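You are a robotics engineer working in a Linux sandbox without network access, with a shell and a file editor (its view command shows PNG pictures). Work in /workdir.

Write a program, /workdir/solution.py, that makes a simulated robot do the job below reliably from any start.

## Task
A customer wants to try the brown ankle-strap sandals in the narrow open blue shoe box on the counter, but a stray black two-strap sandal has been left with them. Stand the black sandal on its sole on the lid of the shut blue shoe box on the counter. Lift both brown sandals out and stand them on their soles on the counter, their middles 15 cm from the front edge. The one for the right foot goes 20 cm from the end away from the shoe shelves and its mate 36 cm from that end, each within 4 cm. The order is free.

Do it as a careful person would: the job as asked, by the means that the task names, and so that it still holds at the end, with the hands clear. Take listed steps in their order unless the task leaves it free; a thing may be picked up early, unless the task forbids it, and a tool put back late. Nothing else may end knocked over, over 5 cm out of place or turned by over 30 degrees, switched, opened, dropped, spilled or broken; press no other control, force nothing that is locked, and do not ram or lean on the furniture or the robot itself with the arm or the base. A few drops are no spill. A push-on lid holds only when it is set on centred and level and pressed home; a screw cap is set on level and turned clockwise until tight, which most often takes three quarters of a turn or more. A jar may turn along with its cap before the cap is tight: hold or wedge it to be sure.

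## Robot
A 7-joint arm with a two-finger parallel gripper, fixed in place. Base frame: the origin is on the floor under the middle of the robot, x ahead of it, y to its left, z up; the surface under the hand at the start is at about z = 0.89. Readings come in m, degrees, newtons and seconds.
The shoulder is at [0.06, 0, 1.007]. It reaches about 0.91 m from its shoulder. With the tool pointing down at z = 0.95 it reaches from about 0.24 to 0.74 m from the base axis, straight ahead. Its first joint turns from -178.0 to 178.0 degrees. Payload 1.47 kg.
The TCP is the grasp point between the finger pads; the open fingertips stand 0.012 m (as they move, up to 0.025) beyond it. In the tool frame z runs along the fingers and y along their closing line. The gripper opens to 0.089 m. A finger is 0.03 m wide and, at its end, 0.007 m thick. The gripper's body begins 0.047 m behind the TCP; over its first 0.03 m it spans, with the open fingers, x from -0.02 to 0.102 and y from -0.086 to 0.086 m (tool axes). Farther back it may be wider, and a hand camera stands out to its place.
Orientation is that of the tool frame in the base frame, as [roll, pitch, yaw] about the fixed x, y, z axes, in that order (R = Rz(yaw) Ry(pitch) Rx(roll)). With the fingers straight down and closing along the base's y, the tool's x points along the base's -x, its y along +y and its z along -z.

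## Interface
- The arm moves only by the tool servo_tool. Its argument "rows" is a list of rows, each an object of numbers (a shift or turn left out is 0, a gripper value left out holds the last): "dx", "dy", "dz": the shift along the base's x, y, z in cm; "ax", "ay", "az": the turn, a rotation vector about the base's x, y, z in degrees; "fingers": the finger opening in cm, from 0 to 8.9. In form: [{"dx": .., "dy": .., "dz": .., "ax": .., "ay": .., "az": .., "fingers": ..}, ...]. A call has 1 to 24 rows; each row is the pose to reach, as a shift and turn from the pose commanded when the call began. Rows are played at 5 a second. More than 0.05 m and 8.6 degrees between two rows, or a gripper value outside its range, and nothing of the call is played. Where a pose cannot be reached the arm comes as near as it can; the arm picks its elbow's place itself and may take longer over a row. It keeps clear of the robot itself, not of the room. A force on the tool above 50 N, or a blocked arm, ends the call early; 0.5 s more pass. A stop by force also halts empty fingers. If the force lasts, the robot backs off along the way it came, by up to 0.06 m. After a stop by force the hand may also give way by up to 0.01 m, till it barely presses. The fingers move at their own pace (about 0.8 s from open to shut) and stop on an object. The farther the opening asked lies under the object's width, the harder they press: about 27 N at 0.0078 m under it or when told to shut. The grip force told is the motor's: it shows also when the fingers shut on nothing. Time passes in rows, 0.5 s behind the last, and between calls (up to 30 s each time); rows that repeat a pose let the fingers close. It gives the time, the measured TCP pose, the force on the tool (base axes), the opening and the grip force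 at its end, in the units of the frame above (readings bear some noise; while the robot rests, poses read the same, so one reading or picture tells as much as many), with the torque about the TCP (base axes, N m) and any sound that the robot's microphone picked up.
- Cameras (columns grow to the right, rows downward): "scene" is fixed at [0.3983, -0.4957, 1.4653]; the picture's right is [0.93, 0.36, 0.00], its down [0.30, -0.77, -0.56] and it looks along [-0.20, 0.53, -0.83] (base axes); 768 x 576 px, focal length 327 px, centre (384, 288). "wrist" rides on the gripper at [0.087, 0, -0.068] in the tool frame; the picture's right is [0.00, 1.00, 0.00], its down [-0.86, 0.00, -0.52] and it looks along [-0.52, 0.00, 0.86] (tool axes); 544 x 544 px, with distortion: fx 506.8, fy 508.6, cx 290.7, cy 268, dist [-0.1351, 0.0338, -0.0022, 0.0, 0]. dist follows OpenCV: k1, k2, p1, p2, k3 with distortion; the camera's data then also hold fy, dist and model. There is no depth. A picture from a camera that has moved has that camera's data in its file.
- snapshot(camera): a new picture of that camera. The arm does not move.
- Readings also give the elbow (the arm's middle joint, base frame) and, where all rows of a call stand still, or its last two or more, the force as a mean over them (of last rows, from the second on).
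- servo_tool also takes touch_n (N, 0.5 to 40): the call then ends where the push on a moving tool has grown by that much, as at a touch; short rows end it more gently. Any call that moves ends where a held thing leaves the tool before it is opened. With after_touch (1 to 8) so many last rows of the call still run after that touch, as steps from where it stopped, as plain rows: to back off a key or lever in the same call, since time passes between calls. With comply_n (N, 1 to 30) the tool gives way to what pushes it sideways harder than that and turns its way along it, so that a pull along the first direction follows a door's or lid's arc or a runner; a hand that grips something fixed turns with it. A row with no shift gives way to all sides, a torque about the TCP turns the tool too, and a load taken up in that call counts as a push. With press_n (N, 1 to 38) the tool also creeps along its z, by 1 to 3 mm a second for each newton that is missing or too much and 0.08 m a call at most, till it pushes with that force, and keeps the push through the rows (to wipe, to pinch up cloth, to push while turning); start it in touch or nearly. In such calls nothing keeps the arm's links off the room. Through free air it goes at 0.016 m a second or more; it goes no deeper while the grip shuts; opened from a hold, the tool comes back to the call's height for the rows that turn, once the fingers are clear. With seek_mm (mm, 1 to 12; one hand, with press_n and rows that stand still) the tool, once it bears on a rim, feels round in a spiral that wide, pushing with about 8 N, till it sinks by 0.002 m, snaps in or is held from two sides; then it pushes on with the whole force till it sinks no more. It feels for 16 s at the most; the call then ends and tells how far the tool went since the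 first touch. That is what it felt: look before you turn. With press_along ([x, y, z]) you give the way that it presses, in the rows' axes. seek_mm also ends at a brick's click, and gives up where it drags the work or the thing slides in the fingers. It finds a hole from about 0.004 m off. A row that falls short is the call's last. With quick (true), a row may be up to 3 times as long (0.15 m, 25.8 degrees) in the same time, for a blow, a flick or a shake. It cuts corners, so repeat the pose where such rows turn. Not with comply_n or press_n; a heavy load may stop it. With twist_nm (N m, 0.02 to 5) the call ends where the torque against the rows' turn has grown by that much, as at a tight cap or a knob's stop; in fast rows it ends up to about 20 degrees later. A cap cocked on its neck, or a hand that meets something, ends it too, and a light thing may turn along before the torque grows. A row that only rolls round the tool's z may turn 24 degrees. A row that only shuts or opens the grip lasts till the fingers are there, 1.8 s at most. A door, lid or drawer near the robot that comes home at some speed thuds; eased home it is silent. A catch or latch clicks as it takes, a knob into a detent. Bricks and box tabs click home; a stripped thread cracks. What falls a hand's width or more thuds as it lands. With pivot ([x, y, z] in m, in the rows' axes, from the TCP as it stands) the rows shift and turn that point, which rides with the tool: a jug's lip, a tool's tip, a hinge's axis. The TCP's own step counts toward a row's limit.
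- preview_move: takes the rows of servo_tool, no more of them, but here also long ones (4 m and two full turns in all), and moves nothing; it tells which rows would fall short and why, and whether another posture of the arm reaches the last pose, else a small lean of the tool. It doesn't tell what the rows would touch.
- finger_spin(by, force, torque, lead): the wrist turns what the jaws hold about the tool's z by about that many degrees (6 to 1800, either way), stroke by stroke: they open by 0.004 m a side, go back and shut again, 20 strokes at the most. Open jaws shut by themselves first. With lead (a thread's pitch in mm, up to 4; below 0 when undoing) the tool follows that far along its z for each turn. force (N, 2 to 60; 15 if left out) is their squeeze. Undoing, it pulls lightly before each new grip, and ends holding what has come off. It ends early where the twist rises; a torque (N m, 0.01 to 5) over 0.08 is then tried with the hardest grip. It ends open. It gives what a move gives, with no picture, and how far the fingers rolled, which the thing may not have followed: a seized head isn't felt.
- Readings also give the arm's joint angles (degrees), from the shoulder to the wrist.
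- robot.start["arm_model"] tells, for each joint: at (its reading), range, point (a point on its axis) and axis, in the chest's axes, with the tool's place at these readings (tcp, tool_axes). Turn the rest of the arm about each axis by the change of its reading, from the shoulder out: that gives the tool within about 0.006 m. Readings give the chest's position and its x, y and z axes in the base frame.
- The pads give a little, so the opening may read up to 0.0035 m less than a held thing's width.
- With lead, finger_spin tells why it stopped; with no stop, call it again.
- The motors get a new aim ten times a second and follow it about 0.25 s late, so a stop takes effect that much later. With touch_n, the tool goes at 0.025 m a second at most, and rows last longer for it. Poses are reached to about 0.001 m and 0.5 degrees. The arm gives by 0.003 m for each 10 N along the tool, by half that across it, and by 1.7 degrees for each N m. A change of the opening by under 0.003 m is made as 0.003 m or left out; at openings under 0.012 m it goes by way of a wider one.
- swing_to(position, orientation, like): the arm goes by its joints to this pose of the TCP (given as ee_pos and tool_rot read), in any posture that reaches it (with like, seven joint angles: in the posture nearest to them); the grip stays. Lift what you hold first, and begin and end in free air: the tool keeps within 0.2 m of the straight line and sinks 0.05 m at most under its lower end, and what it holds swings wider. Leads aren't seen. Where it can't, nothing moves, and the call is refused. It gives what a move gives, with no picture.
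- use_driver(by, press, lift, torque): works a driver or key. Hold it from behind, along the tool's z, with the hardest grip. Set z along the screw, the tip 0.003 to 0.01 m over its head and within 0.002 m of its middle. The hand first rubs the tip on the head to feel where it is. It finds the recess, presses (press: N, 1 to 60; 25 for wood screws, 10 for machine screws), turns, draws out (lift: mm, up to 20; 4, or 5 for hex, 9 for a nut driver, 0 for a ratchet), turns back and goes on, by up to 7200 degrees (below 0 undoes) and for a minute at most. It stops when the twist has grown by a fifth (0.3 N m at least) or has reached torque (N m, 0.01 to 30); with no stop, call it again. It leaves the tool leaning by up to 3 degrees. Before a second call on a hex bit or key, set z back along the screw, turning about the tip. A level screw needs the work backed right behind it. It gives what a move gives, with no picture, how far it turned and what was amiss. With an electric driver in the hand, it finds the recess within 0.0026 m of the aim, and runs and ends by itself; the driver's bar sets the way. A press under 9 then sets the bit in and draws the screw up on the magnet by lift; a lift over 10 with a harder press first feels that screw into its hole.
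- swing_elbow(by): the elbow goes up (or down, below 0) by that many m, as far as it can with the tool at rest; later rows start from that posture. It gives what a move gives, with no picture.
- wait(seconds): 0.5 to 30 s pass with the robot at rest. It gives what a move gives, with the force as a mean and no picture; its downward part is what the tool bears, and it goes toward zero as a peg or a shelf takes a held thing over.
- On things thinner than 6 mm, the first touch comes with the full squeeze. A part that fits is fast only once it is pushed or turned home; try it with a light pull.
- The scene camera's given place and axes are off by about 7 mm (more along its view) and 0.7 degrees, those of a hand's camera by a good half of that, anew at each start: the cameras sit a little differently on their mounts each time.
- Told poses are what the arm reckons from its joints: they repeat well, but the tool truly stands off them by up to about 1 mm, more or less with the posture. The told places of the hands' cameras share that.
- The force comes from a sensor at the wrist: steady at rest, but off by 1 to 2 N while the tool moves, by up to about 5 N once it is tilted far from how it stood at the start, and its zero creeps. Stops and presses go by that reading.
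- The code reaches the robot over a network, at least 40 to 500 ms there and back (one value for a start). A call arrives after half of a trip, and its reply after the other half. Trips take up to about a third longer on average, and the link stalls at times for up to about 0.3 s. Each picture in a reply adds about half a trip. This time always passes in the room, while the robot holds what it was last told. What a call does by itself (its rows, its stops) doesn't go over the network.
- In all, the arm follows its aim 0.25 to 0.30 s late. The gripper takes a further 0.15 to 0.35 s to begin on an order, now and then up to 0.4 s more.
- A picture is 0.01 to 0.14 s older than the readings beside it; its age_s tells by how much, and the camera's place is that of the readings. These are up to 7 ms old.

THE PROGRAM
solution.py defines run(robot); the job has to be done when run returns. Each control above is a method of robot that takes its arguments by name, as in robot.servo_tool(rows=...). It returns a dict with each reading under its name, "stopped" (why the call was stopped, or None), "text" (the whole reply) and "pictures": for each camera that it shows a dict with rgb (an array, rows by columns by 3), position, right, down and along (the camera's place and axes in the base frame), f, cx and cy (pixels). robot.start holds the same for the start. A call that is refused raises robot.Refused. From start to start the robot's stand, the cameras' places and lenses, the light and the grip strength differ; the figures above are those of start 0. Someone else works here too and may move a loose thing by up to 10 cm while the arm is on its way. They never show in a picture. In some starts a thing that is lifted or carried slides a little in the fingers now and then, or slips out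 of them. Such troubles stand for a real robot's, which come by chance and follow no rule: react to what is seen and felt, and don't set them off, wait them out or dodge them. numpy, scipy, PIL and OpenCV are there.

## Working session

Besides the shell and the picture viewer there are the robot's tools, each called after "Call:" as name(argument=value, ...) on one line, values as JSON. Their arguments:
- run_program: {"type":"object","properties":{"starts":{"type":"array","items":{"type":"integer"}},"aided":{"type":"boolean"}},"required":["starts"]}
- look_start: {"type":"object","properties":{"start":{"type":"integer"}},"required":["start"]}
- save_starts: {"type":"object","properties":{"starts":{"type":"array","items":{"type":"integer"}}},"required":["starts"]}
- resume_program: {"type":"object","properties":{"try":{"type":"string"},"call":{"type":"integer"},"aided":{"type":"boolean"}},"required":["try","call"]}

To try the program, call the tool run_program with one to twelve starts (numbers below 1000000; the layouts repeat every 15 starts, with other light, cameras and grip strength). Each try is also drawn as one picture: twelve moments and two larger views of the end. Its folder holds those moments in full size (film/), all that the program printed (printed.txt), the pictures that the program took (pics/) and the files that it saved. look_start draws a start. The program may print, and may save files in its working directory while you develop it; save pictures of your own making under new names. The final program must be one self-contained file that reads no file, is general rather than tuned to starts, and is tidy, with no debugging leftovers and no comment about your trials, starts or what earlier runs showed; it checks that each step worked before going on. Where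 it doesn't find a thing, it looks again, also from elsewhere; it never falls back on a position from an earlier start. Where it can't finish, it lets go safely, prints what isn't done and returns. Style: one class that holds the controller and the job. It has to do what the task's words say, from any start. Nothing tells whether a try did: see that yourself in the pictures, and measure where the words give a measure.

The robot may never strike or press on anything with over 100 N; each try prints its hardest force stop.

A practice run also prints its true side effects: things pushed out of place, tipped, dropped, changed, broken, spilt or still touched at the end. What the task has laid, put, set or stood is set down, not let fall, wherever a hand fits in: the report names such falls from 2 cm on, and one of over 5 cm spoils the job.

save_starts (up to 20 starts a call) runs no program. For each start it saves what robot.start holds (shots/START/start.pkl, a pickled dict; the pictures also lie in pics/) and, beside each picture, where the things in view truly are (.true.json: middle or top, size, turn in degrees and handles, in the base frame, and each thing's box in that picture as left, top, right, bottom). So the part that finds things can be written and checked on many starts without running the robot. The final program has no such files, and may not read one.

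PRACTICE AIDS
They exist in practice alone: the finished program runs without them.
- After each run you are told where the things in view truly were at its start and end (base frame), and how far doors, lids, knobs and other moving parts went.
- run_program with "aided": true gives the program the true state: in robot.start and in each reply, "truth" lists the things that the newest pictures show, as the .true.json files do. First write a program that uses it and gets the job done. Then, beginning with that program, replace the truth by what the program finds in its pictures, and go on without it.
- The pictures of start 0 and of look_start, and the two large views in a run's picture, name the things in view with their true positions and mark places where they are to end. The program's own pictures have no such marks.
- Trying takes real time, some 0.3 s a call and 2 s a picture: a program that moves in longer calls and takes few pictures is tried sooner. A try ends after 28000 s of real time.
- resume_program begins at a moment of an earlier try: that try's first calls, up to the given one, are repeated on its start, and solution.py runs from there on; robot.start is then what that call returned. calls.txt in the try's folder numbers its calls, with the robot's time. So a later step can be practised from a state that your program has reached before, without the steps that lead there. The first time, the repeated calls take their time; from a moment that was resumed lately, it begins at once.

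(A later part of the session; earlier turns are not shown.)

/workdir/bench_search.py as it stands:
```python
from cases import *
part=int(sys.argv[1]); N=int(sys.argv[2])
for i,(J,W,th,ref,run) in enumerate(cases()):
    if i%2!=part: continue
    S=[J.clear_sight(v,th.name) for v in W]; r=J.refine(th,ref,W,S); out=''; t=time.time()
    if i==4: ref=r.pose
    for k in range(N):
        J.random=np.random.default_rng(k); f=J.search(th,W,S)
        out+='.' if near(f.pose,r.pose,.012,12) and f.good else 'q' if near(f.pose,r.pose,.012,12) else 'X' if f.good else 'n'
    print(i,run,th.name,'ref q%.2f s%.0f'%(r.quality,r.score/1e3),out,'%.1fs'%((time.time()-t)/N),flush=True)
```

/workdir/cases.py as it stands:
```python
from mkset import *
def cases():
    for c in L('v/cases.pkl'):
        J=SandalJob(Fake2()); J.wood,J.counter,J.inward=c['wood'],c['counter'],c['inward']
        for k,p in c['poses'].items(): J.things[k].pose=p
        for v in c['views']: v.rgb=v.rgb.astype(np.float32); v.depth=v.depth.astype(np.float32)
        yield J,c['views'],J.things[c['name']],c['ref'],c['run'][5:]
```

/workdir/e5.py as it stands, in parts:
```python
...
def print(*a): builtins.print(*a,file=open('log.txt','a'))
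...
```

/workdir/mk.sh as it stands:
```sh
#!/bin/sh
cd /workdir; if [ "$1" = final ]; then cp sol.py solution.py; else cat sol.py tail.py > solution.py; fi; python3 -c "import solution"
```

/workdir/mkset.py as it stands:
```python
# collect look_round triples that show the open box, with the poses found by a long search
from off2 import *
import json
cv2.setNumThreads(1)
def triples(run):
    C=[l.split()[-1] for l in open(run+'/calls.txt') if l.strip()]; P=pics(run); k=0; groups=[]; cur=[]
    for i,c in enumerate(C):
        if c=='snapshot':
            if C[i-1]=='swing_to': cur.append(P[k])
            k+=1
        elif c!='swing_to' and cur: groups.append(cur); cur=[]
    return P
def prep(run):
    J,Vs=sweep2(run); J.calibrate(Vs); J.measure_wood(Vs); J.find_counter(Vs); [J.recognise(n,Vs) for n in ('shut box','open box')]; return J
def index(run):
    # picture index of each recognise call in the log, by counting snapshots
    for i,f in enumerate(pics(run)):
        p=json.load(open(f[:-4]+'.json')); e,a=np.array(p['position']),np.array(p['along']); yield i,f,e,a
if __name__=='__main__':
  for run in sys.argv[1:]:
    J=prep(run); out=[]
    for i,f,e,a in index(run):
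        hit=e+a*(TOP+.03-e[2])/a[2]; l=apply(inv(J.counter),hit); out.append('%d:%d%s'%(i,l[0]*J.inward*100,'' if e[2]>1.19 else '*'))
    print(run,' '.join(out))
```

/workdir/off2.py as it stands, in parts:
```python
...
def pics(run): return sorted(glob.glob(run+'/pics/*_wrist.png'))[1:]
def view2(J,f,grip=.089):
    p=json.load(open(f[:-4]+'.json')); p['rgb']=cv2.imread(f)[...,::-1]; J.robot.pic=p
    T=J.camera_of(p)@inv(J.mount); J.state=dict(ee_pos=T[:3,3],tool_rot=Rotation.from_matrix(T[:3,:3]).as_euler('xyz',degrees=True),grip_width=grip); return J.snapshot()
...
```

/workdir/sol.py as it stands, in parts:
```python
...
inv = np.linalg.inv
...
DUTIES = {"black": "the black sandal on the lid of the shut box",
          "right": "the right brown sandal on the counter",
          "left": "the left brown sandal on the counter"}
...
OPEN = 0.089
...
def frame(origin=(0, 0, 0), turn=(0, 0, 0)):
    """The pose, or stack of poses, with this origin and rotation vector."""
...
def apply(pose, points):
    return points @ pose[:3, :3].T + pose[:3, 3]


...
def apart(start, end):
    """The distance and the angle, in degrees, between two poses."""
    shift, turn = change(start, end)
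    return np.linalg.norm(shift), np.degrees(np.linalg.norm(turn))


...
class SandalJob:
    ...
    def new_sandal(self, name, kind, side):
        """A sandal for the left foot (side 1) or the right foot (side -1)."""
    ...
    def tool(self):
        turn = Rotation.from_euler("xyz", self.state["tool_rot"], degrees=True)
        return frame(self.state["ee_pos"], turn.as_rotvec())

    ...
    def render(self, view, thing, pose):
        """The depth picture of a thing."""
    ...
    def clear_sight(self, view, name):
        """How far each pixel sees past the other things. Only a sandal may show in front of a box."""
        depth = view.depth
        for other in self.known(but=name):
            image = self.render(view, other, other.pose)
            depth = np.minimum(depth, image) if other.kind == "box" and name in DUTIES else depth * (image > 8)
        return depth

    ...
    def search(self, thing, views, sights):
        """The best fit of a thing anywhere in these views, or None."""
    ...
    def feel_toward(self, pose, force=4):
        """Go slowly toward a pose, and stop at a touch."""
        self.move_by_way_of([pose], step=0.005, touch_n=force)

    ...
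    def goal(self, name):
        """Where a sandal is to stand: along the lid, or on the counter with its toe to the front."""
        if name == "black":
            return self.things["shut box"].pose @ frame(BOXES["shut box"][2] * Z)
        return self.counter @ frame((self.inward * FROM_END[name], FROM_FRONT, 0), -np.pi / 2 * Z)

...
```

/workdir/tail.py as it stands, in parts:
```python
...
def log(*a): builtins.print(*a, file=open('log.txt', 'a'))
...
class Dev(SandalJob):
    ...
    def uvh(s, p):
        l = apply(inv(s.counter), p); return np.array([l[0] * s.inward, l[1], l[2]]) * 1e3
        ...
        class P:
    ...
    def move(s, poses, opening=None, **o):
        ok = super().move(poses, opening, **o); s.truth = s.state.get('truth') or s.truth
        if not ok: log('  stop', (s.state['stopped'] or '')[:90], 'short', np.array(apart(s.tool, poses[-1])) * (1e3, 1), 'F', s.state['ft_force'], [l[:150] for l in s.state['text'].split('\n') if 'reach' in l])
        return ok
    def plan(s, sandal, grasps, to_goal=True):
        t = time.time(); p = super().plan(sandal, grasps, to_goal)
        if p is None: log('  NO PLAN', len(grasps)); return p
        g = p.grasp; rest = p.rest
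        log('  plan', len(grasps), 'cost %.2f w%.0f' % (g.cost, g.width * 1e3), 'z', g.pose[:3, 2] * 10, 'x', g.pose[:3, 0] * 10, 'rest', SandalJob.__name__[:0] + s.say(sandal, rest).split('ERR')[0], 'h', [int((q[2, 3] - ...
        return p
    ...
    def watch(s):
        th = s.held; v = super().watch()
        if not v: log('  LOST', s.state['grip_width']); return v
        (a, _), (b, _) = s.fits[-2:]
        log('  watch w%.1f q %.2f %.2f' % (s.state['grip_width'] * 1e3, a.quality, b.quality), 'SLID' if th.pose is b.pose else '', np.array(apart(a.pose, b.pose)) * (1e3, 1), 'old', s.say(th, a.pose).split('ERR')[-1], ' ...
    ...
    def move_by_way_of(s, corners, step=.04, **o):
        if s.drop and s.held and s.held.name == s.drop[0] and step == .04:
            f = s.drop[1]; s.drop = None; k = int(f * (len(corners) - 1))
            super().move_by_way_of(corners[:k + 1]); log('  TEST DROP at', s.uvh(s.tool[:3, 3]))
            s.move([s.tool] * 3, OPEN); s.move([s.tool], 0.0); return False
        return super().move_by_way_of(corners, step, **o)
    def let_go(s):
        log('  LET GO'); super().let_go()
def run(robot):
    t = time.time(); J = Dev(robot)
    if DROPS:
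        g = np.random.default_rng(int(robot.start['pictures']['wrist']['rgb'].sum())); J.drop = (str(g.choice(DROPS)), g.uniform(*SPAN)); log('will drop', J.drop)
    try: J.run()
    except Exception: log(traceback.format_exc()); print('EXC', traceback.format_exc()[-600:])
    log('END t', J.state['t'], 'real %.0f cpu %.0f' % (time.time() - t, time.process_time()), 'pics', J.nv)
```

```bash
cd /workdir && export OMP_NUM_THREADS=1 OPENBLAS_NUM_THREADS=1 && cat > t.py <<'E'
from cases import *
def desc(J,f):
    if f is None: return 'None'
    l=apply(inv(J.counter),f.pose[:3,3]); return '%s q%.2f s%.0f (%.2f %.2f %.2f) t%.0f'%('GOOD' if f.good else 'no',f.quality,f.score/1e3,-l[0],l[1],l[2],np.degrees(np.arccos(f.pose[2,2])))
if sys.argv[1]=='a':
  for i,(J,W,th,ref,run) in enumerate(cases()):
    if i==0:
        S=[J.clear_sight(v,th.name) for v in W]
        for k in (5,14,16):
            J.random=np.random.default_rng(k); f=J.search(th,W,S); print('X',desc(J,f),apart(f.pose,ref))
    if i in (0,2,5,9):
        th.pose=ref; J.things['ghost']=J.new_sandal('ghost','brown',1); DUTIES['ghost']=''
        print(i,'ghost brown',desc(J,J.search(J.things['ghost'],W,[J.clear_sight(v,'ghost') for v in W])))
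        J.things['ghost']=J.new_sandal('ghost','black',1)
        print(i,'ghost black',desc(J,J.search(J.things['ghost'],W,[J.clear_sight(v,'ghost') for v in W])))
else:
  for run,idxs in (('runs/016_start17',((63,64,65,66),(67,68,69),(57,58,59))),('runs/016_start15',((31,32,33,34),(35,36,37)))):
    J=prep(run); P=pics(run); J.things['black'].pose=J.goal('black')
    for idx in idxs:
        W=[view2(J,P[i]) for i in idx]
        for v in W:
            v.depth*=J.render(v,SimpleNamespace(fine=J.things['shut box'].fine),J.things['open box'].pose)>8
        for n in ('left','right'): J.things[n].pose=None
        if '17' in run: J.things['left'].pose=J.goal('left')
        DUTIES['ghost']=''
        for kind in ('brown','black'):
            J.things['ghost']=J.new_sandal('ghost',kind,1); print(run,idx,kind,desc(J,J.search(J.things['ghost'],W,[J.clear_sight(v,'ghost') for v in W])))
E
(python3 t.py a > v/b0.txt 2>&1 & python3 t.py b > v/b1.txt 2>&1; wait); cat v/b0.txt v/b1.txt
```

```text
X GOOD q0.60 s7 (0.37 0.14 -0.00) t4 (np.float64(0.25308258972511577), np.float64(93.16435843337968))
X GOOD q0.60 s7 (0.37 0.14 -0.00) t4 (np.float64(0.2529415517804609), np.float64(93.24467109907327))
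X GOOD q0.60 s7 (0.37 0.14 0.00) t4 (np.float64(0.25287002042834605), np.float64(93.22598107970549))
0 ghost brown GOOD q0.73 s9 (0.36 0.15 -0.00) t2
0 ghost black no q0.49 s4 (0.70 0.02 0.18) t108
2 ghost brown no q0.63 s3 (0.35 0.21 0.11) t15
2 ghost black no q0.38 s1 (0.68 0.02 0.15) t97
5 ghost brown no q0.20 s0 (0.90 0.21 0.04) t54
5 ghost black no q0.49 s3 (0.74 0.08 0.23) t141
9 ghost brown no q0.62 s2 (0.32 0.17 0.09) t11
9 ghost black no q0.21 s1 (0.81 0.21 0.03) t96
runs/016_start17 (63, 64, 65, 66) brown no q0.38 s0 (0.96 0.18 0.06) t110
runs/016_start17 (63, 64, 65, 66) black no q0.34 s3 (0.35 -0.00 0.20) t80
runs/016_start17 (67, 68, 69) brown no q0.19 s0 (0.88 0.25 0.06) t106
runs/016_start17 (67, 68, 69) black no q0.32 s3 (0.26 -0.02 0.25) t82
runs/016_start17 (57, 58, 59) brown no q0.54 s1 (0.95 0.17 0.05) t88
runs/016_start17 (57, 58, 59) black GOOD q0.48 s4 (0.85 0.20 0.10) t1
runs/016_start15 (31, 32, 33, 34) brown no q0.39 s0 (0.96 0.23 0.06) t104
runs/016_start15 (31, 32, 33, 34) black no q0.44 s4 (0.20 0.02 0.20) t81
runs/016_start15 (35, 36, 37) brown no q0.32 s0 (0.96 0.22 0.06) t114
runs/016_start15 (35, 36, 37) black no q0.73 s3 (0.42 0.62 0.06) t143
```

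```bash
cd /workdir && python3 - <<'E'
t=open('tail.py').read()
import re
t=re.sub(r"DROPS = .*","DROPS = ['black', 'right']; SPAN = (.15, .5)",t,1)
t=t.replace("g.uniform(*SPAN)); log(","g.uniform(*SPAN)); J.drop = (J.drop[0], J.drop[1] * (1.2 if J.drop[0] == 'black' else .5)); log(")
open('tail.py','w').write(t)
E
./mk.sh dev; cp sol.py src/sol_v4.py
```

```text
<stdin>:3: DeprecationWarning: 'count' is passed as positional argument
```

Call:
run_program(starts=[17,18,19,20,21,22], aided=true)

```text
start 17: the program ran to its end; ended at 256 s after 138 calls; force stops 0; side effects: none; picture: runs/017_start17/film.png
truly, at the start (base frame, m): black two-strap sandal middle [0.58, -0.283, 1.016], turned -135.0 degrees; 168 by 300 mm shoe box lid middle [0.75, -0.113, 0.974], turned -135.0 degrees; walnut ankle-strap sandal middle [0.551, -0.313, 0.931], turned 135.0 degrees; walnut ankle-strap sandal middle [0.61, -0.254, 0.931], turned 135.0 degrees; old sale sticker middle [0.649, -0.06, 0.988], turned -125.0 degrees; harbour sandal box middle [0.58, -0.283, 0.94], turned -135.0 degrees
truly, at the end (base frame, m): black two-strap sandal middle [0.753, -0.119, 1.014], turned 135.0 degrees; 168 by 300 mm shoe box lid middle [0.75, -0.113, 0.974], turned -135.0 degrees; walnut ankle-strap sandal middle [0.377, -0.421, 0.916], turned 132.0 degrees; walnut ankle-strap sandal middle [0.256, -0.546, 0.916], turned 137.0 degrees; crepe suede brush middle [0.527, -0.534, 0.905], turned -51.0 degrees; new hold card middle [0.47, -0.626, 0.89], turned -131.0 degrees; foam applicator middle [0.591, -0.47, 0.903]; harbour sandal box middle [0.581, -0.283, 0.94], turned -135.0 degrees; dust cloth middle [0.325, -0.742, 0.893], its own corners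 [[0.317, -0.657, 0.891], [0.313, -0.66, 0.893], [0.315, -0.663, 0.894], [0.321, -0.662, 0.896]], 27% lying open; top care unit drawer middle [0.411, -0.51, 0.761], slid to 0.0 (shut 0.0, open 0.465); VOID stamp middle [0.658, -0.587, 0.929], turned -130.0 degrees; parcel scale tare button middle [0.433, -0.821, 0.954], slid to -0.0 (shut 0.0, open 0.002)
truly, parts that move: top care unit drawer slides from 0 (shut) to 465 (open) mm: 0 at the start, 0 to 0 on the way, 0 at the end; print key slides from 0 (shut) to 3 (open) mm: -0 at the start, -0 to -0 on the way, -0 at the end; markdown dial turns from -45 (shut) to 45 (open) degrees: -45 at the start, -45 to -45 on the way, -45 at the end; clear key slides from 0 (shut) to 3 (open) mm: -0 at the start, -0 to -0 on the way, -0 at the end; scanner trigger slides from 0 (shut) to 5 (open) mm: -0 at the start, -0 to -0 on the way, -0 at the end; printer lid turns from 0 (shut) to 100 (open) degrees: -0 at the start, -0 to -0 on the way, -0 at the end; printer power switch turns from -12 (shut) to 12 (open) degrees: 12 at the start, 12 to 12 on the way, 12 at the end; parcel scale tare button slides from 0 (shut) to 2 (open) mm: -0 at the start, -0 to -0 on the way, -0 at the end
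Done: the black sandal on the lid of the shut box
Done: the right brown sandal on the counter
Done: the left brown sandal on the counter

start 18: the program ran to its end; ended at 243 s after 140 calls; force stops 0; side effects: none; picture: runs/017_start18/film.png
truly, at the start (base frame, m): black two-strap sandal middle [0.474, -0.248, 1.016], turned -135.0 degrees; 168 by 300 mm shoe box lid middle [0.643, -0.078, 0.974], turned -135.0 degrees; walnut ankle-strap sandal middle [0.445, -0.277, 0.931], turned 135.0 degrees; stock counter top [0.898, -0.106, 0.89], turned -135.0 degrees; walnut ankle-strap sandal middle [0.504, -0.219, 0.931], turned 135.0 degrees; harbour sandal box middle [0.474, -0.247, 0.94], turned -135.0 degrees; foam applicator middle [0.484, -0.435, 0.903]; crepe suede brush middle [0.421, -0.499, 0.905], turned -51.0 degrees; old sale sticker middle [0.543, -0.025, 0.988], turned -125.0 degrees
truly, at the end (base frame, m): black two-strap sandal middle [0.643, -0.081, 1.014], turned 139.0 degrees; 168 by 300 mm shoe box lid middle [0.643, -0.078, 0.974], turned -135.0 degrees; walnut ankle-strap sandal middle [0.27, -0.386, 0.916], turned 133.0 degrees; stock counter top [0.898, -0.106, 0.89], turned -135.0 degrees; walnut ankle-strap sandal middle [0.152, -0.51, 0.916], turned 135.0 degrees; crepe suede brush middle [0.421, -0.499, 0.905], turned -51.0 degrees; new hold card middle [0.364, -0.59, 0.89], turned -131.0 degrees; foam applicator middle [0.484, -0.435, 0.903]; harbour sandal box middle [0.473, -0.248, 0.94], turned -135.0 degrees; top care unit drawer middle [0.305, -0.475, 0.761], slid to 0.0 (shut 0.0, open 0.465); dust cloth middle [0.219, -0.707, 0.893], its own corners [[0.211, -0.622, 0.891], [0.206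, -0.625, 0.893], [0.209, -0.627, 0.894], [0.215, -0.626, 0.896]], 27% lying open; VOID stamp middle [0.552, -0.552, 0.929], turned -130.0 degrees
truly, parts that move: top care unit drawer slides from 0 (shut) to 465 (open) mm: 0 at the start, 0 to 0 on the way, 0 at the end; print key slides from 0 (shut) to 3 (open) mm: -0 at the start, -0 to -0 on the way, -0 at the end; clear key slides from 0 (shut) to 3 (open) mm: -0 at the start, -0 to -0 on the way, -0 at the end; markdown dial turns from -45 (shut) to 45 (open) degrees: -45 at the start, -45 to -45 on the way, -45 at the end; printer lid turns from 0 (shut) to 100 (open) degrees: -0 at the start, -0 to -0 on the way, -0 at the end; printer power switch turns from -12 (shut) to 12 (open) degrees: 12 at the start, 12 to 12 on the way, 12 at the end; second care unit drawer slides from 0 (shut) to 465 (open) mm: 0 at the start, 0 to 0 on the way, 0 at the end
Done: the black sandal on the lid of the shut box
Done: the right brown sandal on the counter
Done: the left brown sandal on the counter

start 19: the program ran to its end; ended at 248 s after 151 calls; force stops 0; side effects: none; picture: runs/017_start19/film.png
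truly, at the start (base frame, m): black two-strap sandal middle [0.51, -0.283, 1.016], turned -135.0 degrees; 168 by 300 mm shoe box lid middle [0.679, -0.113, 0.974], turned -135.0 degrees; walnut ankle-strap sandal middle [0.48, -0.313, 0.931], turned 135.0 degrees; stock counter top [0.933, -0.141, 0.89], turned -135.0 degrees; walnut ankle-strap sandal middle [0.539, -0.254, 0.931], turned 135.0 degrees; old sale sticker middle [0.578, -0.06, 0.988], turned -125.0 degrees; harbour sandal box middle [0.509, -0.283, 0.94], turned -135.0 degrees; fern sandal box middle [0.679, -0.113, 0.938], turned -135.0 degrees; foam applicator middle [0.52, -0.47, 0.903]
truly, at the end (base frame, m): black two-strap sandal middle [0.682, -0.115, 1.014], turned 138.0 degrees; 168 by 300 mm shoe box lid middle [0.679, -0.113, 0.974], turned -135.0 degrees; walnut ankle-strap sandal middle [0.306, -0.423, 0.916], turned 136.0 degrees; stock counter top [0.933, -0.141, 0.89], turned -135.0 degrees; walnut ankle-strap sandal middle [0.193, -0.543, 0.916], turned 131.0 degrees; crepe suede brush middle [0.456, -0.534, 0.905], turned -51.0 degrees; new hold card middle [0.4, -0.626, 0.89], turned -131.0 degrees; foam applicator middle [0.52, -0.47, 0.903]; harbour sandal box middle [0.508, -0.283, 0.94], turned -134.0 degrees; dust cloth middle [0.255, -0.742, 0.893], its own corners [[0.247, -0.657, 0.891], [0.242, -0.66, 0.893], [0.244, -0.663, 0.894], [0.25, -0.662, 0.896]], 27% lying open; VOID stamp middle [0.587, -0.587, 0.929], turned -130.0 degrees; parcel scale tare button middle [0.362, -0.821, 0.954], slid to -0.0 (shut 0.0, open 0.002)
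truly, parts that move: top care unit drawer slides from 0 (shut) to 465 (open) mm: 0 at the start, 0 to 0 on the way, 0 at the end; printer power switch turns from -12 (shut) to 12 (open) degrees: 12 at the start, 12 to 12 on the way, 12 at the end; print key slides from 0 (shut) to 3 (open) mm: -0 at the start, -0 to -0 on the way, -0 at the end; markdown dial turns from -45 (shut) to 45 (open) degrees: -45 at the start, -45 to -45 on the way, -45 at the end; clear key slides from 0 (shut) to 3 (open) mm: -0 at the start, -0 to -0 on the way, -0 at the end; scanner trigger slides from 0 (shut) to 5 (open) mm: -0 at the start, -0 to -0 on the way, -0 at the end; parcel scale tare button slides from 0 (shut) to 2 (open) mm: -0 at the start, -0 to -0 on the way, -0 at the end
Done: the black sandal on the lid of the shut box
Done: the right brown sandal on the counter
Done: the left brown sandal on the counter

start 20: the program ran to its end; ended at 266 s after 153 calls; force stops 0; side effects: none; picture: runs/017_start20/film.png
truly, at the start (base frame, m): black two-strap sandal middle [0.58, -0.283, 1.016], turned -135.0 degrees; 168 by 300 mm shoe box lid middle [0.75, -0.113, 0.974], turned -135.0 degrees; walnut ankle-strap sandal middle [0.551, -0.313, 0.931], turned 135.0 degrees; stock counter top [1.004, -0.141, 0.89], turned -135.0 degrees; walnut ankle-strap sandal middle [0.61, -0.254, 0.931], turned 135.0 degrees
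truly, at the end (base frame, m): black two-strap sandal middle [0.751, -0.111, 1.014], turned 138.0 degrees; 168 by 300 mm shoe box lid middle [0.75, -0.113, 0.974], turned -135.0 degrees; walnut ankle-strap sandal middle [0.378, -0.419, 0.916], turned 135.0 degrees; stock counter top [1.004, -0.141, 0.89], turned -135.0 degrees; walnut ankle-strap sandal middle [0.267, -0.538, 0.916], turned 140.0 degrees; harbour sandal box middle [0.577, -0.282, 0.94], turned -135.0 degrees; foam applicator middle [0.591, -0.47, 0.903]; crepe suede brush middle [0.527, -0.534, 0.905], turned -51.0 degrees; old sale sticker middle [0.649, -0.06, 0.988], turned -125.0 degrees; new hold card middle [0.47, -0.626, 0.89], turned -131.0 degrees; VOID stamp middle [0.658, -0.587, 0.929], turned -130.0 degrees; HELD stamp middle [0.725, -0.527, 0.926], turned -143.0 degrees; fern sandal box middle [0.75, -0.113, 0.938], turned -135.0 degrees
truly, parts that move: printer power switch turns from -12 (shut) to 12 (open) degrees: 12 at the start, 12 to 12 on the way, 12 at the end; print key slides from 0 (shut) to 3 (open) mm: -0 at the start, -0 to -0 on the way, -0 at the end; clear key slides from 0 (shut) to 3 (open) mm: -0 at the start, -0 to -0 on the way, -0 at the end; markdown dial turns from -45 (shut) to 45 (open) degrees: -45 at the start, -45 to -45 on the way, -45 at the end; scanner trigger slides from 0 (shut) to 5 (open) mm: -0 at the start, -0 to -0 on the way, -0 at the end; parcel scale tare button slides from 0 (shut) to 2 (open) mm: -0 at the start, -0 to -0 on the way, -0 at the end
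Done: the black sandal on the lid of the shut box
Done: the right brown sandal on the counter
Done: the left brown sandal on the counter

start 21: the program ran to its end; ended at 235 s after 141 calls; force stops 0; side effects: none; picture: runs/017_start21/film.png
truly, at the start (base frame, m): black two-strap sandal middle [0.474, -0.247, 1.016], turned -135.0 degrees; 168 by 300 mm shoe box lid middle [0.643, -0.078, 0.974], turned -135.0 degrees; walnut ankle-strap sandal middle [0.445, -0.277, 0.931], turned 135.0 degrees; stock counter top [0.898, -0.106, 0.89], turned -135.0 degrees; walnut ankle-strap sandal middle [0.504, -0.219, 0.931], turned 135.0 degrees; old sale sticker middle [0.543, -0.025, 0.988], turned -125.0 degrees; harbour sandal box middle [0.474, -0.247, 0.94], turned -135.0 degrees; fern sandal box middle [0.643, -0.078, 0.938], turned -135.0 degrees; foam applicator middle [0.484, -0.435, 0.903]
truly, at the end (base frame, m): black two-strap sandal middle [0.64, -0.074, 1.014], turned -45.0 degrees; 168 by 300 mm shoe box lid middle [0.644, -0.078, 0.974], turned -135.0 degrees; walnut ankle-strap sandal middle [0.271, -0.386, 0.916], turned 133.0 degrees; stock counter top [0.898, -0.106, 0.89], turned -135.0 degrees; walnut ankle-strap sandal middle [0.152, -0.512, 0.916], turned 137.0 degrees; crepe suede brush middle [0.421, -0.498, 0.905], turned -51.0 degrees; new hold card middle [0.364, -0.59, 0.89], turned -131.0 degrees; foam applicator middle [0.484, -0.435, 0.903]; harbour sandal box middle [0.473, -0.248, 0.94], turned -135.0 degrees; dust cloth middle [0.219, -0.707, 0.893], its own corners [[0.211, -0.622, 0.891], [0.207, -0.625, 0.893], [0.209, -0.627, 0.894], [0.215, -0.626, 0.896]], 27% lying open; VOID stamp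 middle [0.552, -0.551, 0.929], turned -130.0 degrees; parcel scale tare button middle [0.326, -0.786, 0.954], slid to -0.0 (shut 0.0, open 0.002)
truly, parts that move: top care unit drawer slides from 0 (shut) to 465 (open) mm: 0 at the start, 0 to 0 on the way, 0 at the end; printer power switch turns from -12 (shut) to 12 (open) degrees: 12 at the start, 12 to 12 on the way, 12 at the end; print key slides from 0 (shut) to 3 (open) mm: -0 at the start, -0 to -0 on the way, -0 at the end; clear key slides from 0 (shut) to 3 (open) mm: -0 at the start, -0 to -0 on the way, -0 at the end; markdown dial turns from -45 (shut) to 45 (open) degrees: -45 at the start, -45 to -45 on the way, -45 at the end; scanner trigger slides from 0 (shut) to 5 (open) mm: -0 at the start, -0 to -0 on the way, -0 at the end; parcel scale tare button slides from 0 (shut) to 2 (open) mm: -0 at the start, -0 to -0 on the way, -0 at the end
Done: the black sandal on the lid of the shut box
Done: the right brown sandal on the counter
Done: the left brown sandal on the counter

start 22: the program ran to its end; ended at 249 s after 141 calls; force stops 0; side effects: none; picture: runs/017_start22/film.png
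truly, at the start (base frame, m): black two-strap sandal middle [0.51, -0.283, 1.016], turned -135.0 degrees; 168 by 300 mm shoe box lid middle [0.679, -0.113, 0.974], turned -135.0 degrees; walnut ankle-strap sandal middle [0.48, -0.313, 0.931], turned 135.0 degrees; walnut ankle-strap sandal middle [0.539, -0.254, 0.931], turned 135.0 degrees; harbour sandal box middle [0.509, -0.283, 0.94], turned -135.0 degrees
truly, at the end (base frame, m): black two-strap sandal middle [0.686, -0.115, 1.014], turned 136.0 degrees; 168 by 300 mm shoe box lid middle [0.679, -0.113, 0.974], turned -135.0 degrees; walnut ankle-strap sandal middle [0.306, -0.419, 0.916], turned 134.0 degrees; walnut ankle-strap sandal middle [0.192, -0.548, 0.916], turned 136.0 degrees; crepe suede brush middle [0.456, -0.534, 0.905], turned -51.0 degrees; new hold card middle [0.4, -0.626, 0.89], turned -131.0 degrees; foam applicator middle [0.52, -0.47, 0.903]; harbour sandal box middle [0.516, -0.268, 0.94], turned -135.0 degrees; dust cloth middle [0.255, -0.742, 0.893], its own corners [[0.247, -0.657, 0.891], [0.242, -0.66, 0.893], [0.244, -0.663, 0.894], [0.25, -0.662, 0.896]], 27% lying open
truly, parts that move: printer power switch turns from -12 (shut) to 12 (open) degrees: 12 at the start, 12 to 12 on the way, 12 at the end; scanner trigger slides from 0 (shut) to 5 (open) mm: -0 at the start, -0 to -0 on the way, -0 at the end
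Done: the black sandal on the lid of the shut box
Done: the right brown sandal on the counter
Done: the left brown sandal on the counter
```

```bash
cd /workdir && for f in runs/017_*/log.txt; do echo "== $f"; sed -n '/TEST DROP/,$p' $f | grep -E "TEST DROP|LOST|NO PLAN|LET GO|False|Trace|rec (black|right) True" | head -5 | cut -c1-120; done
python3 - <<'E'
import re
t=open('tail.py').read()
t=re.sub(r"DROPS = .*","DROPS = []; SPAN = (0, .7); TESTS = ['lid', 'box', 'black', 'flip']",t,count=1)
t=t.replace('''    def let_go(s):''','''    test = None
    def plan_for(s, sandal):
        g = s.g; a = g.uniform(0, 2 * np.pi); d = g.uniform(.03, .1) * np.array([np.cos(a), np.sin(a), 0])
        who = {'lid': ('black', ['shut box']), 'box': ('right', ['open box', 'left', 'right']), 'black': ('black', ['black'])}.get(s.test)
        if who and who[0] == sandal.name:
            if s.test == 'box': d = -abs(d @ _U) * _U + (d @ _V) * _V
            for n in who[1]: s.things[n].pose = frame(d) @ s.things[n].pose
            log('  TEST SHIFT', s.test, d @ _U * 1e3, d @ _V * 1e3); s.test = None
        return super().plan_for(sandal)
    def set_downs(s, sandal, grasps, final):
        out = super().set_downs(sandal, grasps, final)
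        return out
    def carry(s, sandal):
        if s.test == 'flip' and sandal.name == 'right':
            s.test = None; s.watch(); p = s.plan(sandal, [s.hold]); top = p.way[0]
            there = frame(apply(s.counter, np.array([s.inward * .33, .13, .20])) - top[:3, 3]) @ top
            s.move_by_way_of([top, there]); ax = (there @ inv(s.hold.pose))[:3, 0]
            tipped = min((frame(there[:3, 3] - .06 * Z, k * np.radians(62) * ax) @ frame(-there[:3, 3]) @ there for k in (1, -1)), key=lambda q: (q @ inv(s.hold.pose))[2, 2])
            s.move_by_way_of([tipped]); s.feel_toward(frame(-.1 * Z) @ tipped); log('  TEST DROP flipped', s.uvh(s.tool[:3, 3]))
            s.move([s.tool] * 3, OPEN); s.move_by_way_of([s.tool @ frame(-.07 * Z)]); s.move([s.tool], 0.0); s.watch(); return
        super().carry(sandal)
    def let_go(s):''')
t=t.replace('''    try: J.run()''','''    J.g = np.random.default_rng(int(robot.start['pictures']['wrist']['rgb'].sum()))
    if TESTS: J.test = TESTS[int(J.g.integers(len(TESTS)))]; log('will drop/test', J.test)
    try: J.run()''')
open('tail.py','w').write(t)
E
./mk.sh dev
```

```text
== runs/017_start17/log.txt
  TEST DROP at [635.7 195.4 161.1]
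  LOST 0.0
  rec black True 3 q0.74 s63 [641.5 194.6 128. ] y-146 t2 ERR [-1.9 -1.4  2.  -0.3  2.1] 2.3s
  rec black True 3 q0.73 s48 [846.3 200.2 125.2] y136 t1 ERR [-0.6 -0.   1.2 -0.5  1. ] 3.1s
  rec right True 3 q0.72 s26 [649.  192.4  41.2] y135 t89 ERR [-1.4 -2.1  0.2  0.3  0.9] 2.7s
== runs/017_start18/log.txt
  TEST DROP at [639.  196.2 159.9]
  LOST 0.0
  rec black True 3 q0.74 s62 [640.7 193.1 127.6] y-145 t1 ERR [-1.9  0.7  1.6  0.4  1.4] 1.9s
  rec black True 3 q0.73 s48 [846.2 195.  125.5] y139 t1 ERR [-0.8  0.5  1.5 -0.2  1.3] 3.7s
  rec right True 3 q0.68 s25 [649.9 192.4  41.8] y136 t88 ERR [-1.2 -0.1  0.8  0.8 -0.2] 6.9s
== runs/017_start19/log.txt
  TEST DROP at [580.2 128.4 202.8]
  LOST 0.0
  rec right True 3 q0.49 s12 [652.5 160.7  41.9] y141 t88 ERR [ 1.4  0.8 -0.1 -0.2 -0.2] 2.2s
  there False q 0.09 0.35 ratio 0.30 [6.1 4.8]
  rec right True 3 q0.54 s13 [652.  160.7  41.5] y141 t90 ERR [ 0.9  0.8 -0.5 -0.1  2.1] 3.3s
== runs/017_start20/log.txt
  TEST DROP at [612.5 133.3 202.7]
  LOST 0.0
  rec right True 3 q0.77 s41 [621.5 169.3  31.6] y139 t0 ERR [ 3.4  1.7  1.6 -0.5  0.3] 3.7s
  rec right True 3 q0.71 s43 [620.7 169.5  32.4] y139 t1 ERR [ 2.6  1.9  2.4 -0.4  0.6] 4.7s
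  rec right True 3 q0.75 s50 [621.3 169.7  31.6] y139 t0 ERR [ 3.2  2.1  1.6 -0.4  0.4] 1.7s
== runs/017_start21/log.txt
  TEST DROP at [726.3 197.1 155.2]
  LOST 0.0
  rec black True 3 q0.80 s69 [725.3 189.5 127.7] y-92 t3 ERR [-1.   0.3  2.7 -0.7  1.9] 4.4s
  rec black True 3 q0.77 s51 [847.  190.9 125.5] y-45 t1 ERR [-0.3  1.4  1.5 -0.4  1.3] 4.7s
  rec right True 3 q0.68 s25 [649.8 191.7  41.8] y135 t89 ERR [ 1.3 -2.5  0.8  0.3  1. ] 2.7s
== runs/017_start22/log.txt
  TEST DROP at [672.7 192.7 155.1]
  LOST 0.0
  rec black True 3 q0.75 s61 [783.7 182.8 124.7] y166 t1 ERR [ 2.8 -1.1  1.7  0.   0.6] 2.7s
  rec black True 3 q0.75 s85 [783.5 182.6 124. ] y166 t2 ERR [ 2.7 -1.2  1.   0.   1.5] 3.8s
  rec black True 3 q0.76 s50 [852.6 199.3 125.1] y136 t3 ERR [ 2.6 -0.8  1.1  0.   2.7] 3.2s
```

Call:
run_program(starts=[23,24,25,26,27,28,29], aided=true)

```text
start 23: the program ran to its end; ended at 210 s after 123 calls; force stops 0; side effects: none; picture: runs/018_start23/film.png
truly, at the start (base frame, m): black two-strap sandal middle [0.58, -0.283, 1.016], turned -135.0 degrees; 168 by 300 mm shoe box lid middle [0.75, -0.113, 0.974], turned -135.0 degrees; walnut ankle-strap sandal middle [0.551, -0.313, 0.931], turned 135.0 degrees; stock counter top [1.004, -0.141, 0.89], turned -135.0 degrees; walnut ankle-strap sandal middle [0.61, -0.254, 0.931], turned 135.0 degrees
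truly, at the end (base frame, m): black two-strap sandal middle [0.752, -0.117, 1.014], turned 138.0 degrees; 168 by 300 mm shoe box lid middle [0.75, -0.113, 0.974], turned -135.0 degrees; walnut ankle-strap sandal middle [0.384, -0.424, 0.916], turned 134.0 degrees; stock counter top [1.004, -0.141, 0.89], turned -135.0 degrees; walnut ankle-strap sandal middle [0.264, -0.544, 0.916], turned 137.0 degrees; crepe suede brush middle [0.529, -0.535, 0.905], turned -52.0 degrees; new hold card middle [0.47, -0.626, 0.89], turned -131.0 degrees; foam applicator middle [0.59, -0.47, 0.903]; harbour sandal box middle [0.58, -0.283, 0.94], turned -135.0 degrees; dust cloth middle [0.325, -0.742, 0.893], its own corners [[0.317, -0.657, 0.891], [0.313, -0.661, 0.893], [0.315, -0.663, 0.894], [0.321, -0.662, 0.896]], 27% lying open; VOID stamp middle [0.658, -0.587, 0.929], turned -130.0 degrees
truly, parts that move: printer power switch turns from -12 (shut) to 12 (open) degrees: 12 at the start, 12 to 12 on the way, 12 at the end; print key slides from 0 (shut) to 3 (open) mm: -0 at the start, -0 to -0 on the way, -0 at the end; clear key slides from 0 (shut) to 3 (open) mm: -0 at the start, -0 to -0 on the way, -0 at the end; markdown dial turns from -45 (shut) to 45 (open) degrees: -45 at the start, -45 to -45 on the way, -45 at the end; scanner trigger slides from 0 (shut) to 5 (open) mm: -0 at the start, -0 to -0 on the way, -0 at the end
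Done: the black sandal on the lid of the shut box
Done: the right brown sandal on the counter
Done: the left brown sandal on the counter

start 24: the program ran to its end; ended at 582 s after 438 calls; force stops 0; side effects: none; picture: runs/018_start24/film.png
truly, at the start (base frame, m): black two-strap sandal middle [0.474, -0.247, 1.016], turned -135.0 degrees; 168 by 300 mm shoe box lid middle [0.643, -0.078, 0.974], turned -135.0 degrees; walnut ankle-strap sandal middle [0.445, -0.277, 0.931], turned 135.0 degrees; stock counter top [0.898, -0.106, 0.89], turned -135.0 degrees; walnut ankle-strap sandal middle [0.504, -0.219, 0.931], turned 135.0 degrees; harbour sandal box middle [0.474, -0.247, 0.94], turned -135.0 degrees; old sale sticker middle [0.543, -0.025, 0.988], turned -125.0 degrees; foam applicator middle [0.484, -0.435, 0.903]; crepe suede brush middle [0.421, -0.498, 0.905], turned -51.0 degrees
truly, at the end (base frame, m): black two-strap sandal middle [0.644, -0.079, 1.014], turned 137.0 degrees; 168 by 300 mm shoe box lid middle [0.644, -0.078, 0.974], turned -135.0 degrees; walnut ankle-strap sandal middle [0.267, -0.388, 0.945], turned 138.0 degrees; stock counter top [0.898, -0.106, 0.89], turned -135.0 degrees; walnut ankle-strap sandal middle [0.264, -0.493, 0.913], turned 73.0 degrees
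truly, parts that move: top care unit drawer slides from 0 (shut) to 465 (open) mm: 0 at the start, 0 to 0 on the way, 0 at the end; printer power switch turns from -12 (shut) to 12 (open) degrees: 12 at the start, 12 to 12 on the way, 12 at the end; print key slides from 0 (shut) to 3 (open) mm: -0 at the start, -0 to -0 on the way, -0 at the end; markdown dial turns from -45 (shut) to 45 (open) degrees: -45 at the start, -45 to -45 on the way, -45 at the end; clear key slides from 0 (shut) to 3 (open) mm: -0 at the start, -0 to -0 on the way, -0 at the end; parcel scale tare button slides from 0 (shut) to 2 (open) mm: -0 at the start, -0 to -0 on the way, -0 at the end
Done: the black sandal on the lid of the shut box
Not done: the right brown sandal on the counter
Not done: the left brown sandal on the counter

start 25: the program ran to its end; ended at 210 s after 131 calls; force stops 0; side effects: none; picture: runs/018_start25/film.png
truly, at the start (base frame, m): black two-strap sandal middle [0.51, -0.283, 1.016], turned -135.0 degrees; 168 by 300 mm shoe box lid middle [0.679, -0.113, 0.974], turned -135.0 degrees; walnut ankle-strap sandal middle [0.48, -0.313, 0.931], turned 135.0 degrees; walnut ankle-strap sandal middle [0.539, -0.254, 0.931], turned 135.0 degrees; old sale sticker middle [0.578, -0.06, 0.988], turned -125.0 degrees; harbour sandal box middle [0.509, -0.283, 0.94], turned -135.0 degrees; fern sandal box middle [0.679, -0.113, 0.938], turned -135.0 degrees; foam applicator middle [0.52, -0.47, 0.903]; crepe suede brush middle [0.456, -0.534, 0.905], turned -51.0 degrees
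truly, at the end (base frame, m): black two-strap sandal middle [0.676, -0.112, 1.014], turned -46.0 degrees; 168 by 300 mm shoe box lid middle [0.679, -0.113, 0.974], turned -135.0 degrees; walnut ankle-strap sandal middle [0.311, -0.422, 0.916], turned 133.0 degrees; walnut ankle-strap sandal middle [0.189, -0.544, 0.916], turned 134.0 degrees; crepe suede brush middle [0.456, -0.534, 0.905], turned -51.0 degrees; new hold card middle [0.4, -0.626, 0.89], turned -131.0 degrees; foam applicator middle [0.52, -0.47, 0.903]; harbour sandal box middle [0.51, -0.283, 0.94], turned -135.0 degrees; dust cloth middle [0.255, -0.742, 0.893], its own corners [[0.247, -0.657, 0.891], [0.242, -0.66, 0.893], [0.244, -0.663, 0.894], [0.25, -0.662, 0.896]], 27% lying open
truly, parts that move: top care unit drawer slides from 0 (shut) to 465 (open) mm: 0 at the start, 0 to 0 on the way, 0 at the end; printer power switch turns from -12 (shut) to 12 (open) degrees: 12 at the start, 12 to 12 on the way, 12 at the end; print key slides from 0 (shut) to 3 (open) mm: -0 at the start, -0 to -0 on the way, -0 at the end
Done: the black sandal on the lid of the shut box
Done: the right brown sandal on the counter
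Done: the left brown sandal on the counter

start 26: the program ran to its end; ended at 206 s after 123 calls; force stops 0; side effects: none; picture: runs/018_start26/film.png
truly, at the start (base frame, m): black two-strap sandal middle [0.58, -0.283, 1.016], turned -135.0 degrees; 168 by 300 mm shoe box lid middle [0.75, -0.113, 0.974], turned -135.0 degrees; walnut ankle-strap sandal middle [0.551, -0.313, 0.931], turned 135.0 degrees; stock counter top [1.004, -0.141, 0.89], turned -135.0 degrees; walnut ankle-strap sandal middle [0.61, -0.254, 0.931], turned 135.0 degrees; harbour sandal box middle [0.58, -0.283, 0.94], turned -135.0 degrees; old sale sticker middle [0.649, -0.06, 0.988], turned -125.0 degrees; foam applicator middle [0.59, -0.47, 0.903]; crepe suede brush middle [0.527, -0.534, 0.905], turned -51.0 degrees
truly, at the end (base frame, m): black two-strap sandal middle [0.75, -0.112, 1.014], turned 136.0 degrees; 168 by 300 mm shoe box lid middle [0.75, -0.113, 0.974], turned -135.0 degrees; walnut ankle-strap sandal middle [0.383, -0.419, 0.916], turned 136.0 degrees; stock counter top [1.004, -0.141, 0.89], turned -135.0 degrees; walnut ankle-strap sandal middle [0.257, -0.549, 0.916], turned 135.0 degrees; crepe suede brush middle [0.528, -0.535, 0.905], turned -51.0 degrees; new hold card middle [0.47, -0.626, 0.89], turned -131.0 degrees; foam applicator middle [0.59, -0.47, 0.903]; harbour sandal box middle [0.58, -0.282, 0.94], turned -135.0 degrees; dust cloth middle [0.325, -0.742, 0.893], its own corners [[0.317, -0.657, 0.891], [0.313, -0.661, 0.893], [0.315, -0.663, 0.894], [0.321, -0.662, 0.896]], 27% lying open; VOID stamp middle [0.658, -0.587, 0.929], turned -130.0 degrees; parcel scale tare button middle [0.432, -0.821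, 0.954], slid to -0.0 (shut 0.0, open 0.002)
truly, parts that move: printer power switch turns from -12 (shut) to 12 (open) degrees: 12 at the start, 12 to 12 on the way, 12 at the end; print key slides from 0 (shut) to 3 (open) mm: -0 at the start, -0 to -0 on the way, -0 at the end; clear key slides from 0 (shut) to 3 (open) mm: -0 at the start, -0 to -0 on the way, -0 at the end; markdown dial turns from -45 (shut) to 45 (open) degrees: -45 at the start, -45 to -45 on the way, -45 at the end; parcel scale tare button slides from 0 (shut) to 2 (open) mm: -0 at the start, -0 to -0 on the way, -0 at the end
Done: the black sandal on the lid of the shut box
Done: the right brown sandal on the counter
Done: the left brown sandal on the counter

start 27: the program ran to its end; ended at 208 s after 123 calls; force stops 0; side effects: none; picture: runs/018_start27/film.png
truly, at the start (base frame, m): black two-strap sandal middle [0.51, -0.283, 1.016], turned -135.0 degrees; 168 by 300 mm shoe box lid middle [0.679, -0.113, 0.974], turned -135.0 degrees; walnut ankle-strap sandal middle [0.48, -0.313, 0.931], turned 135.0 degrees; stock counter top [0.933, -0.141, 0.89], turned -135.0 degrees; walnut ankle-strap sandal middle [0.539, -0.254, 0.931], turned 135.0 degrees; old sale sticker middle [0.578, -0.06, 0.988], turned -125.0 degrees; harbour sandal box middle [0.509, -0.283, 0.94], turned -135.0 degrees; fern sandal box middle [0.679, -0.113, 0.938], turned -135.0 degrees
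truly, at the end (base frame, m): black two-strap sandal middle [0.679, -0.113, 1.014], turned 135.0 degrees; 168 by 300 mm shoe box lid middle [0.679, -0.113, 0.974], turned -135.0 degrees; walnut ankle-strap sandal middle [0.311, -0.423, 0.916], turned 133.0 degrees; stock counter top [0.933, -0.141, 0.89], turned -135.0 degrees; walnut ankle-strap sandal middle [0.19, -0.545, 0.916], turned 136.0 degrees; crepe suede brush middle [0.456, -0.534, 0.905], turned -51.0 degrees; new hold card middle [0.4, -0.626, 0.89], turned -131.0 degrees; foam applicator middle [0.52, -0.47, 0.903]; harbour sandal box middle [0.505, -0.285, 0.94], turned -136.0 degrees; dust cloth middle [0.255, -0.742, 0.893], its own corners [[0.247, -0.657, 0.891], [0.242, -0.66, 0.893], [0.244, -0.663, 0.894], [0.25, -0.662, 0.896]], 27% lying open
truly, parts that move: printer power switch turns from -12 (shut) to 12 (open) degrees: 12 at the start, 12 to 12 on the way, 12 at the end; print key slides from 0 (shut) to 3 (open) mm: -0 at the start, -0 to -0 on the way, -0 at the end
Done: the black sandal on the lid of the shut box
Done: the right brown sandal on the counter
Done: the left brown sandal on the counter

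start 28: the program ran to its end; ended at 226 s after 123 calls; force stops 0; side effects: none; picture: runs/018_start28/film.png
truly, at the start (base frame, m): black two-strap sandal middle [0.58, -0.283, 1.016], turned -135.0 degrees; 168 by 300 mm shoe box lid middle [0.75, -0.113, 0.974], turned -135.0 degrees; walnut ankle-strap sandal middle [0.551, -0.313, 0.931], turned 135.0 degrees; walnut ankle-strap sandal middle [0.61, -0.254, 0.931], turned 135.0 degrees
truly, at the end (base frame, m): black two-strap sandal middle [0.75, -0.113, 1.014], turned 137.0 degrees; 168 by 300 mm shoe box lid middle [0.75, -0.113, 0.974], turned -135.0 degrees; walnut ankle-strap sandal middle [0.376, -0.423, 0.916], turned 132.0 degrees; walnut ankle-strap sandal middle [0.256, -0.547, 0.916], turned 135.0 degrees; crepe suede brush middle [0.527, -0.534, 0.905], turned -51.0 degrees; new hold card middle [0.47, -0.626, 0.89], turned -131.0 degrees; foam applicator middle [0.591, -0.47, 0.903]; harbour sandal box middle [0.58, -0.283, 0.94], turned -135.0 degrees; dust cloth middle [0.325, -0.742, 0.893], its own corners [[0.317, -0.657, 0.891], [0.313, -0.66, 0.893], [0.315, -0.663, 0.894], [0.321, -0.662, 0.896]], 27% lying open; VOID stamp middle [0.658, -0.587, 0.929], turned -130.0 degrees
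truly, parts that move: scanner trigger slides from 0 (shut) to 5 (open) mm: -0 at the start, -0 to -0 on the way, -0 at the end; printer power switch turns from -12 (shut) to 12 (open) degrees: 12 at the start, 12 to 12 on the way, 12 at the end; print key slides from 0 (shut) to 3 (open) mm: -0 at the start, -0 to -0 on the way, -0 at the end
Done: the black sandal on the lid of the shut box
Done: the right brown sandal on the counter
Done: the left brown sandal on the counter

start 29: the program ran to its end; ended at 232 s after 114 calls; force stops 0; side effects: none; picture: runs/018_start29/film.png
truly, at the start (base frame, m): black two-strap sandal middle [0.58, -0.283, 1.016], turned -135.0 degrees; 168 by 300 mm shoe box lid middle [0.75, -0.113, 0.974], turned -135.0 degrees; walnut ankle-strap sandal middle [0.551, -0.313, 0.931], turned 135.0 degrees; stock counter top [1.004, -0.141, 0.89], turned -135.0 degrees; walnut ankle-strap sandal middle [0.61, -0.254, 0.931], turned 135.0 degrees; old sale sticker middle [0.649, -0.06, 0.988], turned -125.0 degrees; harbour sandal box middle [0.58, -0.283, 0.94], turned -135.0 degrees; fern sandal box middle [0.75, -0.113, 0.938], turned -135.0 degrees; foam applicator middle [0.591, -0.47, 0.903]
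truly, at the end (base frame, m): black two-strap sandal middle [0.755, -0.145, 1.013], turned 136.0 degrees; 168 by 300 mm shoe box lid middle [0.75, -0.113, 0.974], turned -135.0 degrees; walnut ankle-strap sandal middle [0.38, -0.421, 0.916], turned 135.0 degrees; stock counter top [1.004, -0.141, 0.89], turned -135.0 degrees; walnut ankle-strap sandal middle [0.256, -0.55, 0.916], turned 135.0 degrees; crepe suede brush middle [0.527, -0.534, 0.905], turned -51.0 degrees; new hold card middle [0.47, -0.626, 0.89], turned -131.0 degrees; foam applicator middle [0.591, -0.47, 0.903]; harbour sandal box middle [0.58, -0.282, 0.94], turned -135.0 degrees; dust cloth middle [0.325, -0.742, 0.893], its own corners [[0.317, -0.657, 0.891], [0.313, -0.66, 0.893], [0.315, -0.663, 0.894], [0.321, -0.662, 0.896]], 27% lying open
truly, parts that move: top care unit drawer slides from 0 (shut) to 465 (open) mm: 0 at the start, 0 to 0 on the way, 0 at the end; print key slides from 0 (shut) to 3 (open) mm: -0 at the start, -0 to -0 on the way, -0 at the end; printer power switch turns from -12 (shut) to 12 (open) degrees: 12 at the start, 12 to 12 on the way, 12 at the end; scanner trigger slides from 0 (shut) to 5 (open) mm: -0 at the start, -0 to -0 on the way, -0 at the end
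Done: the black sandal on the lid of the shut box
Done: the right brown sandal on the counter
Done: the left brown sandal on the counter
```

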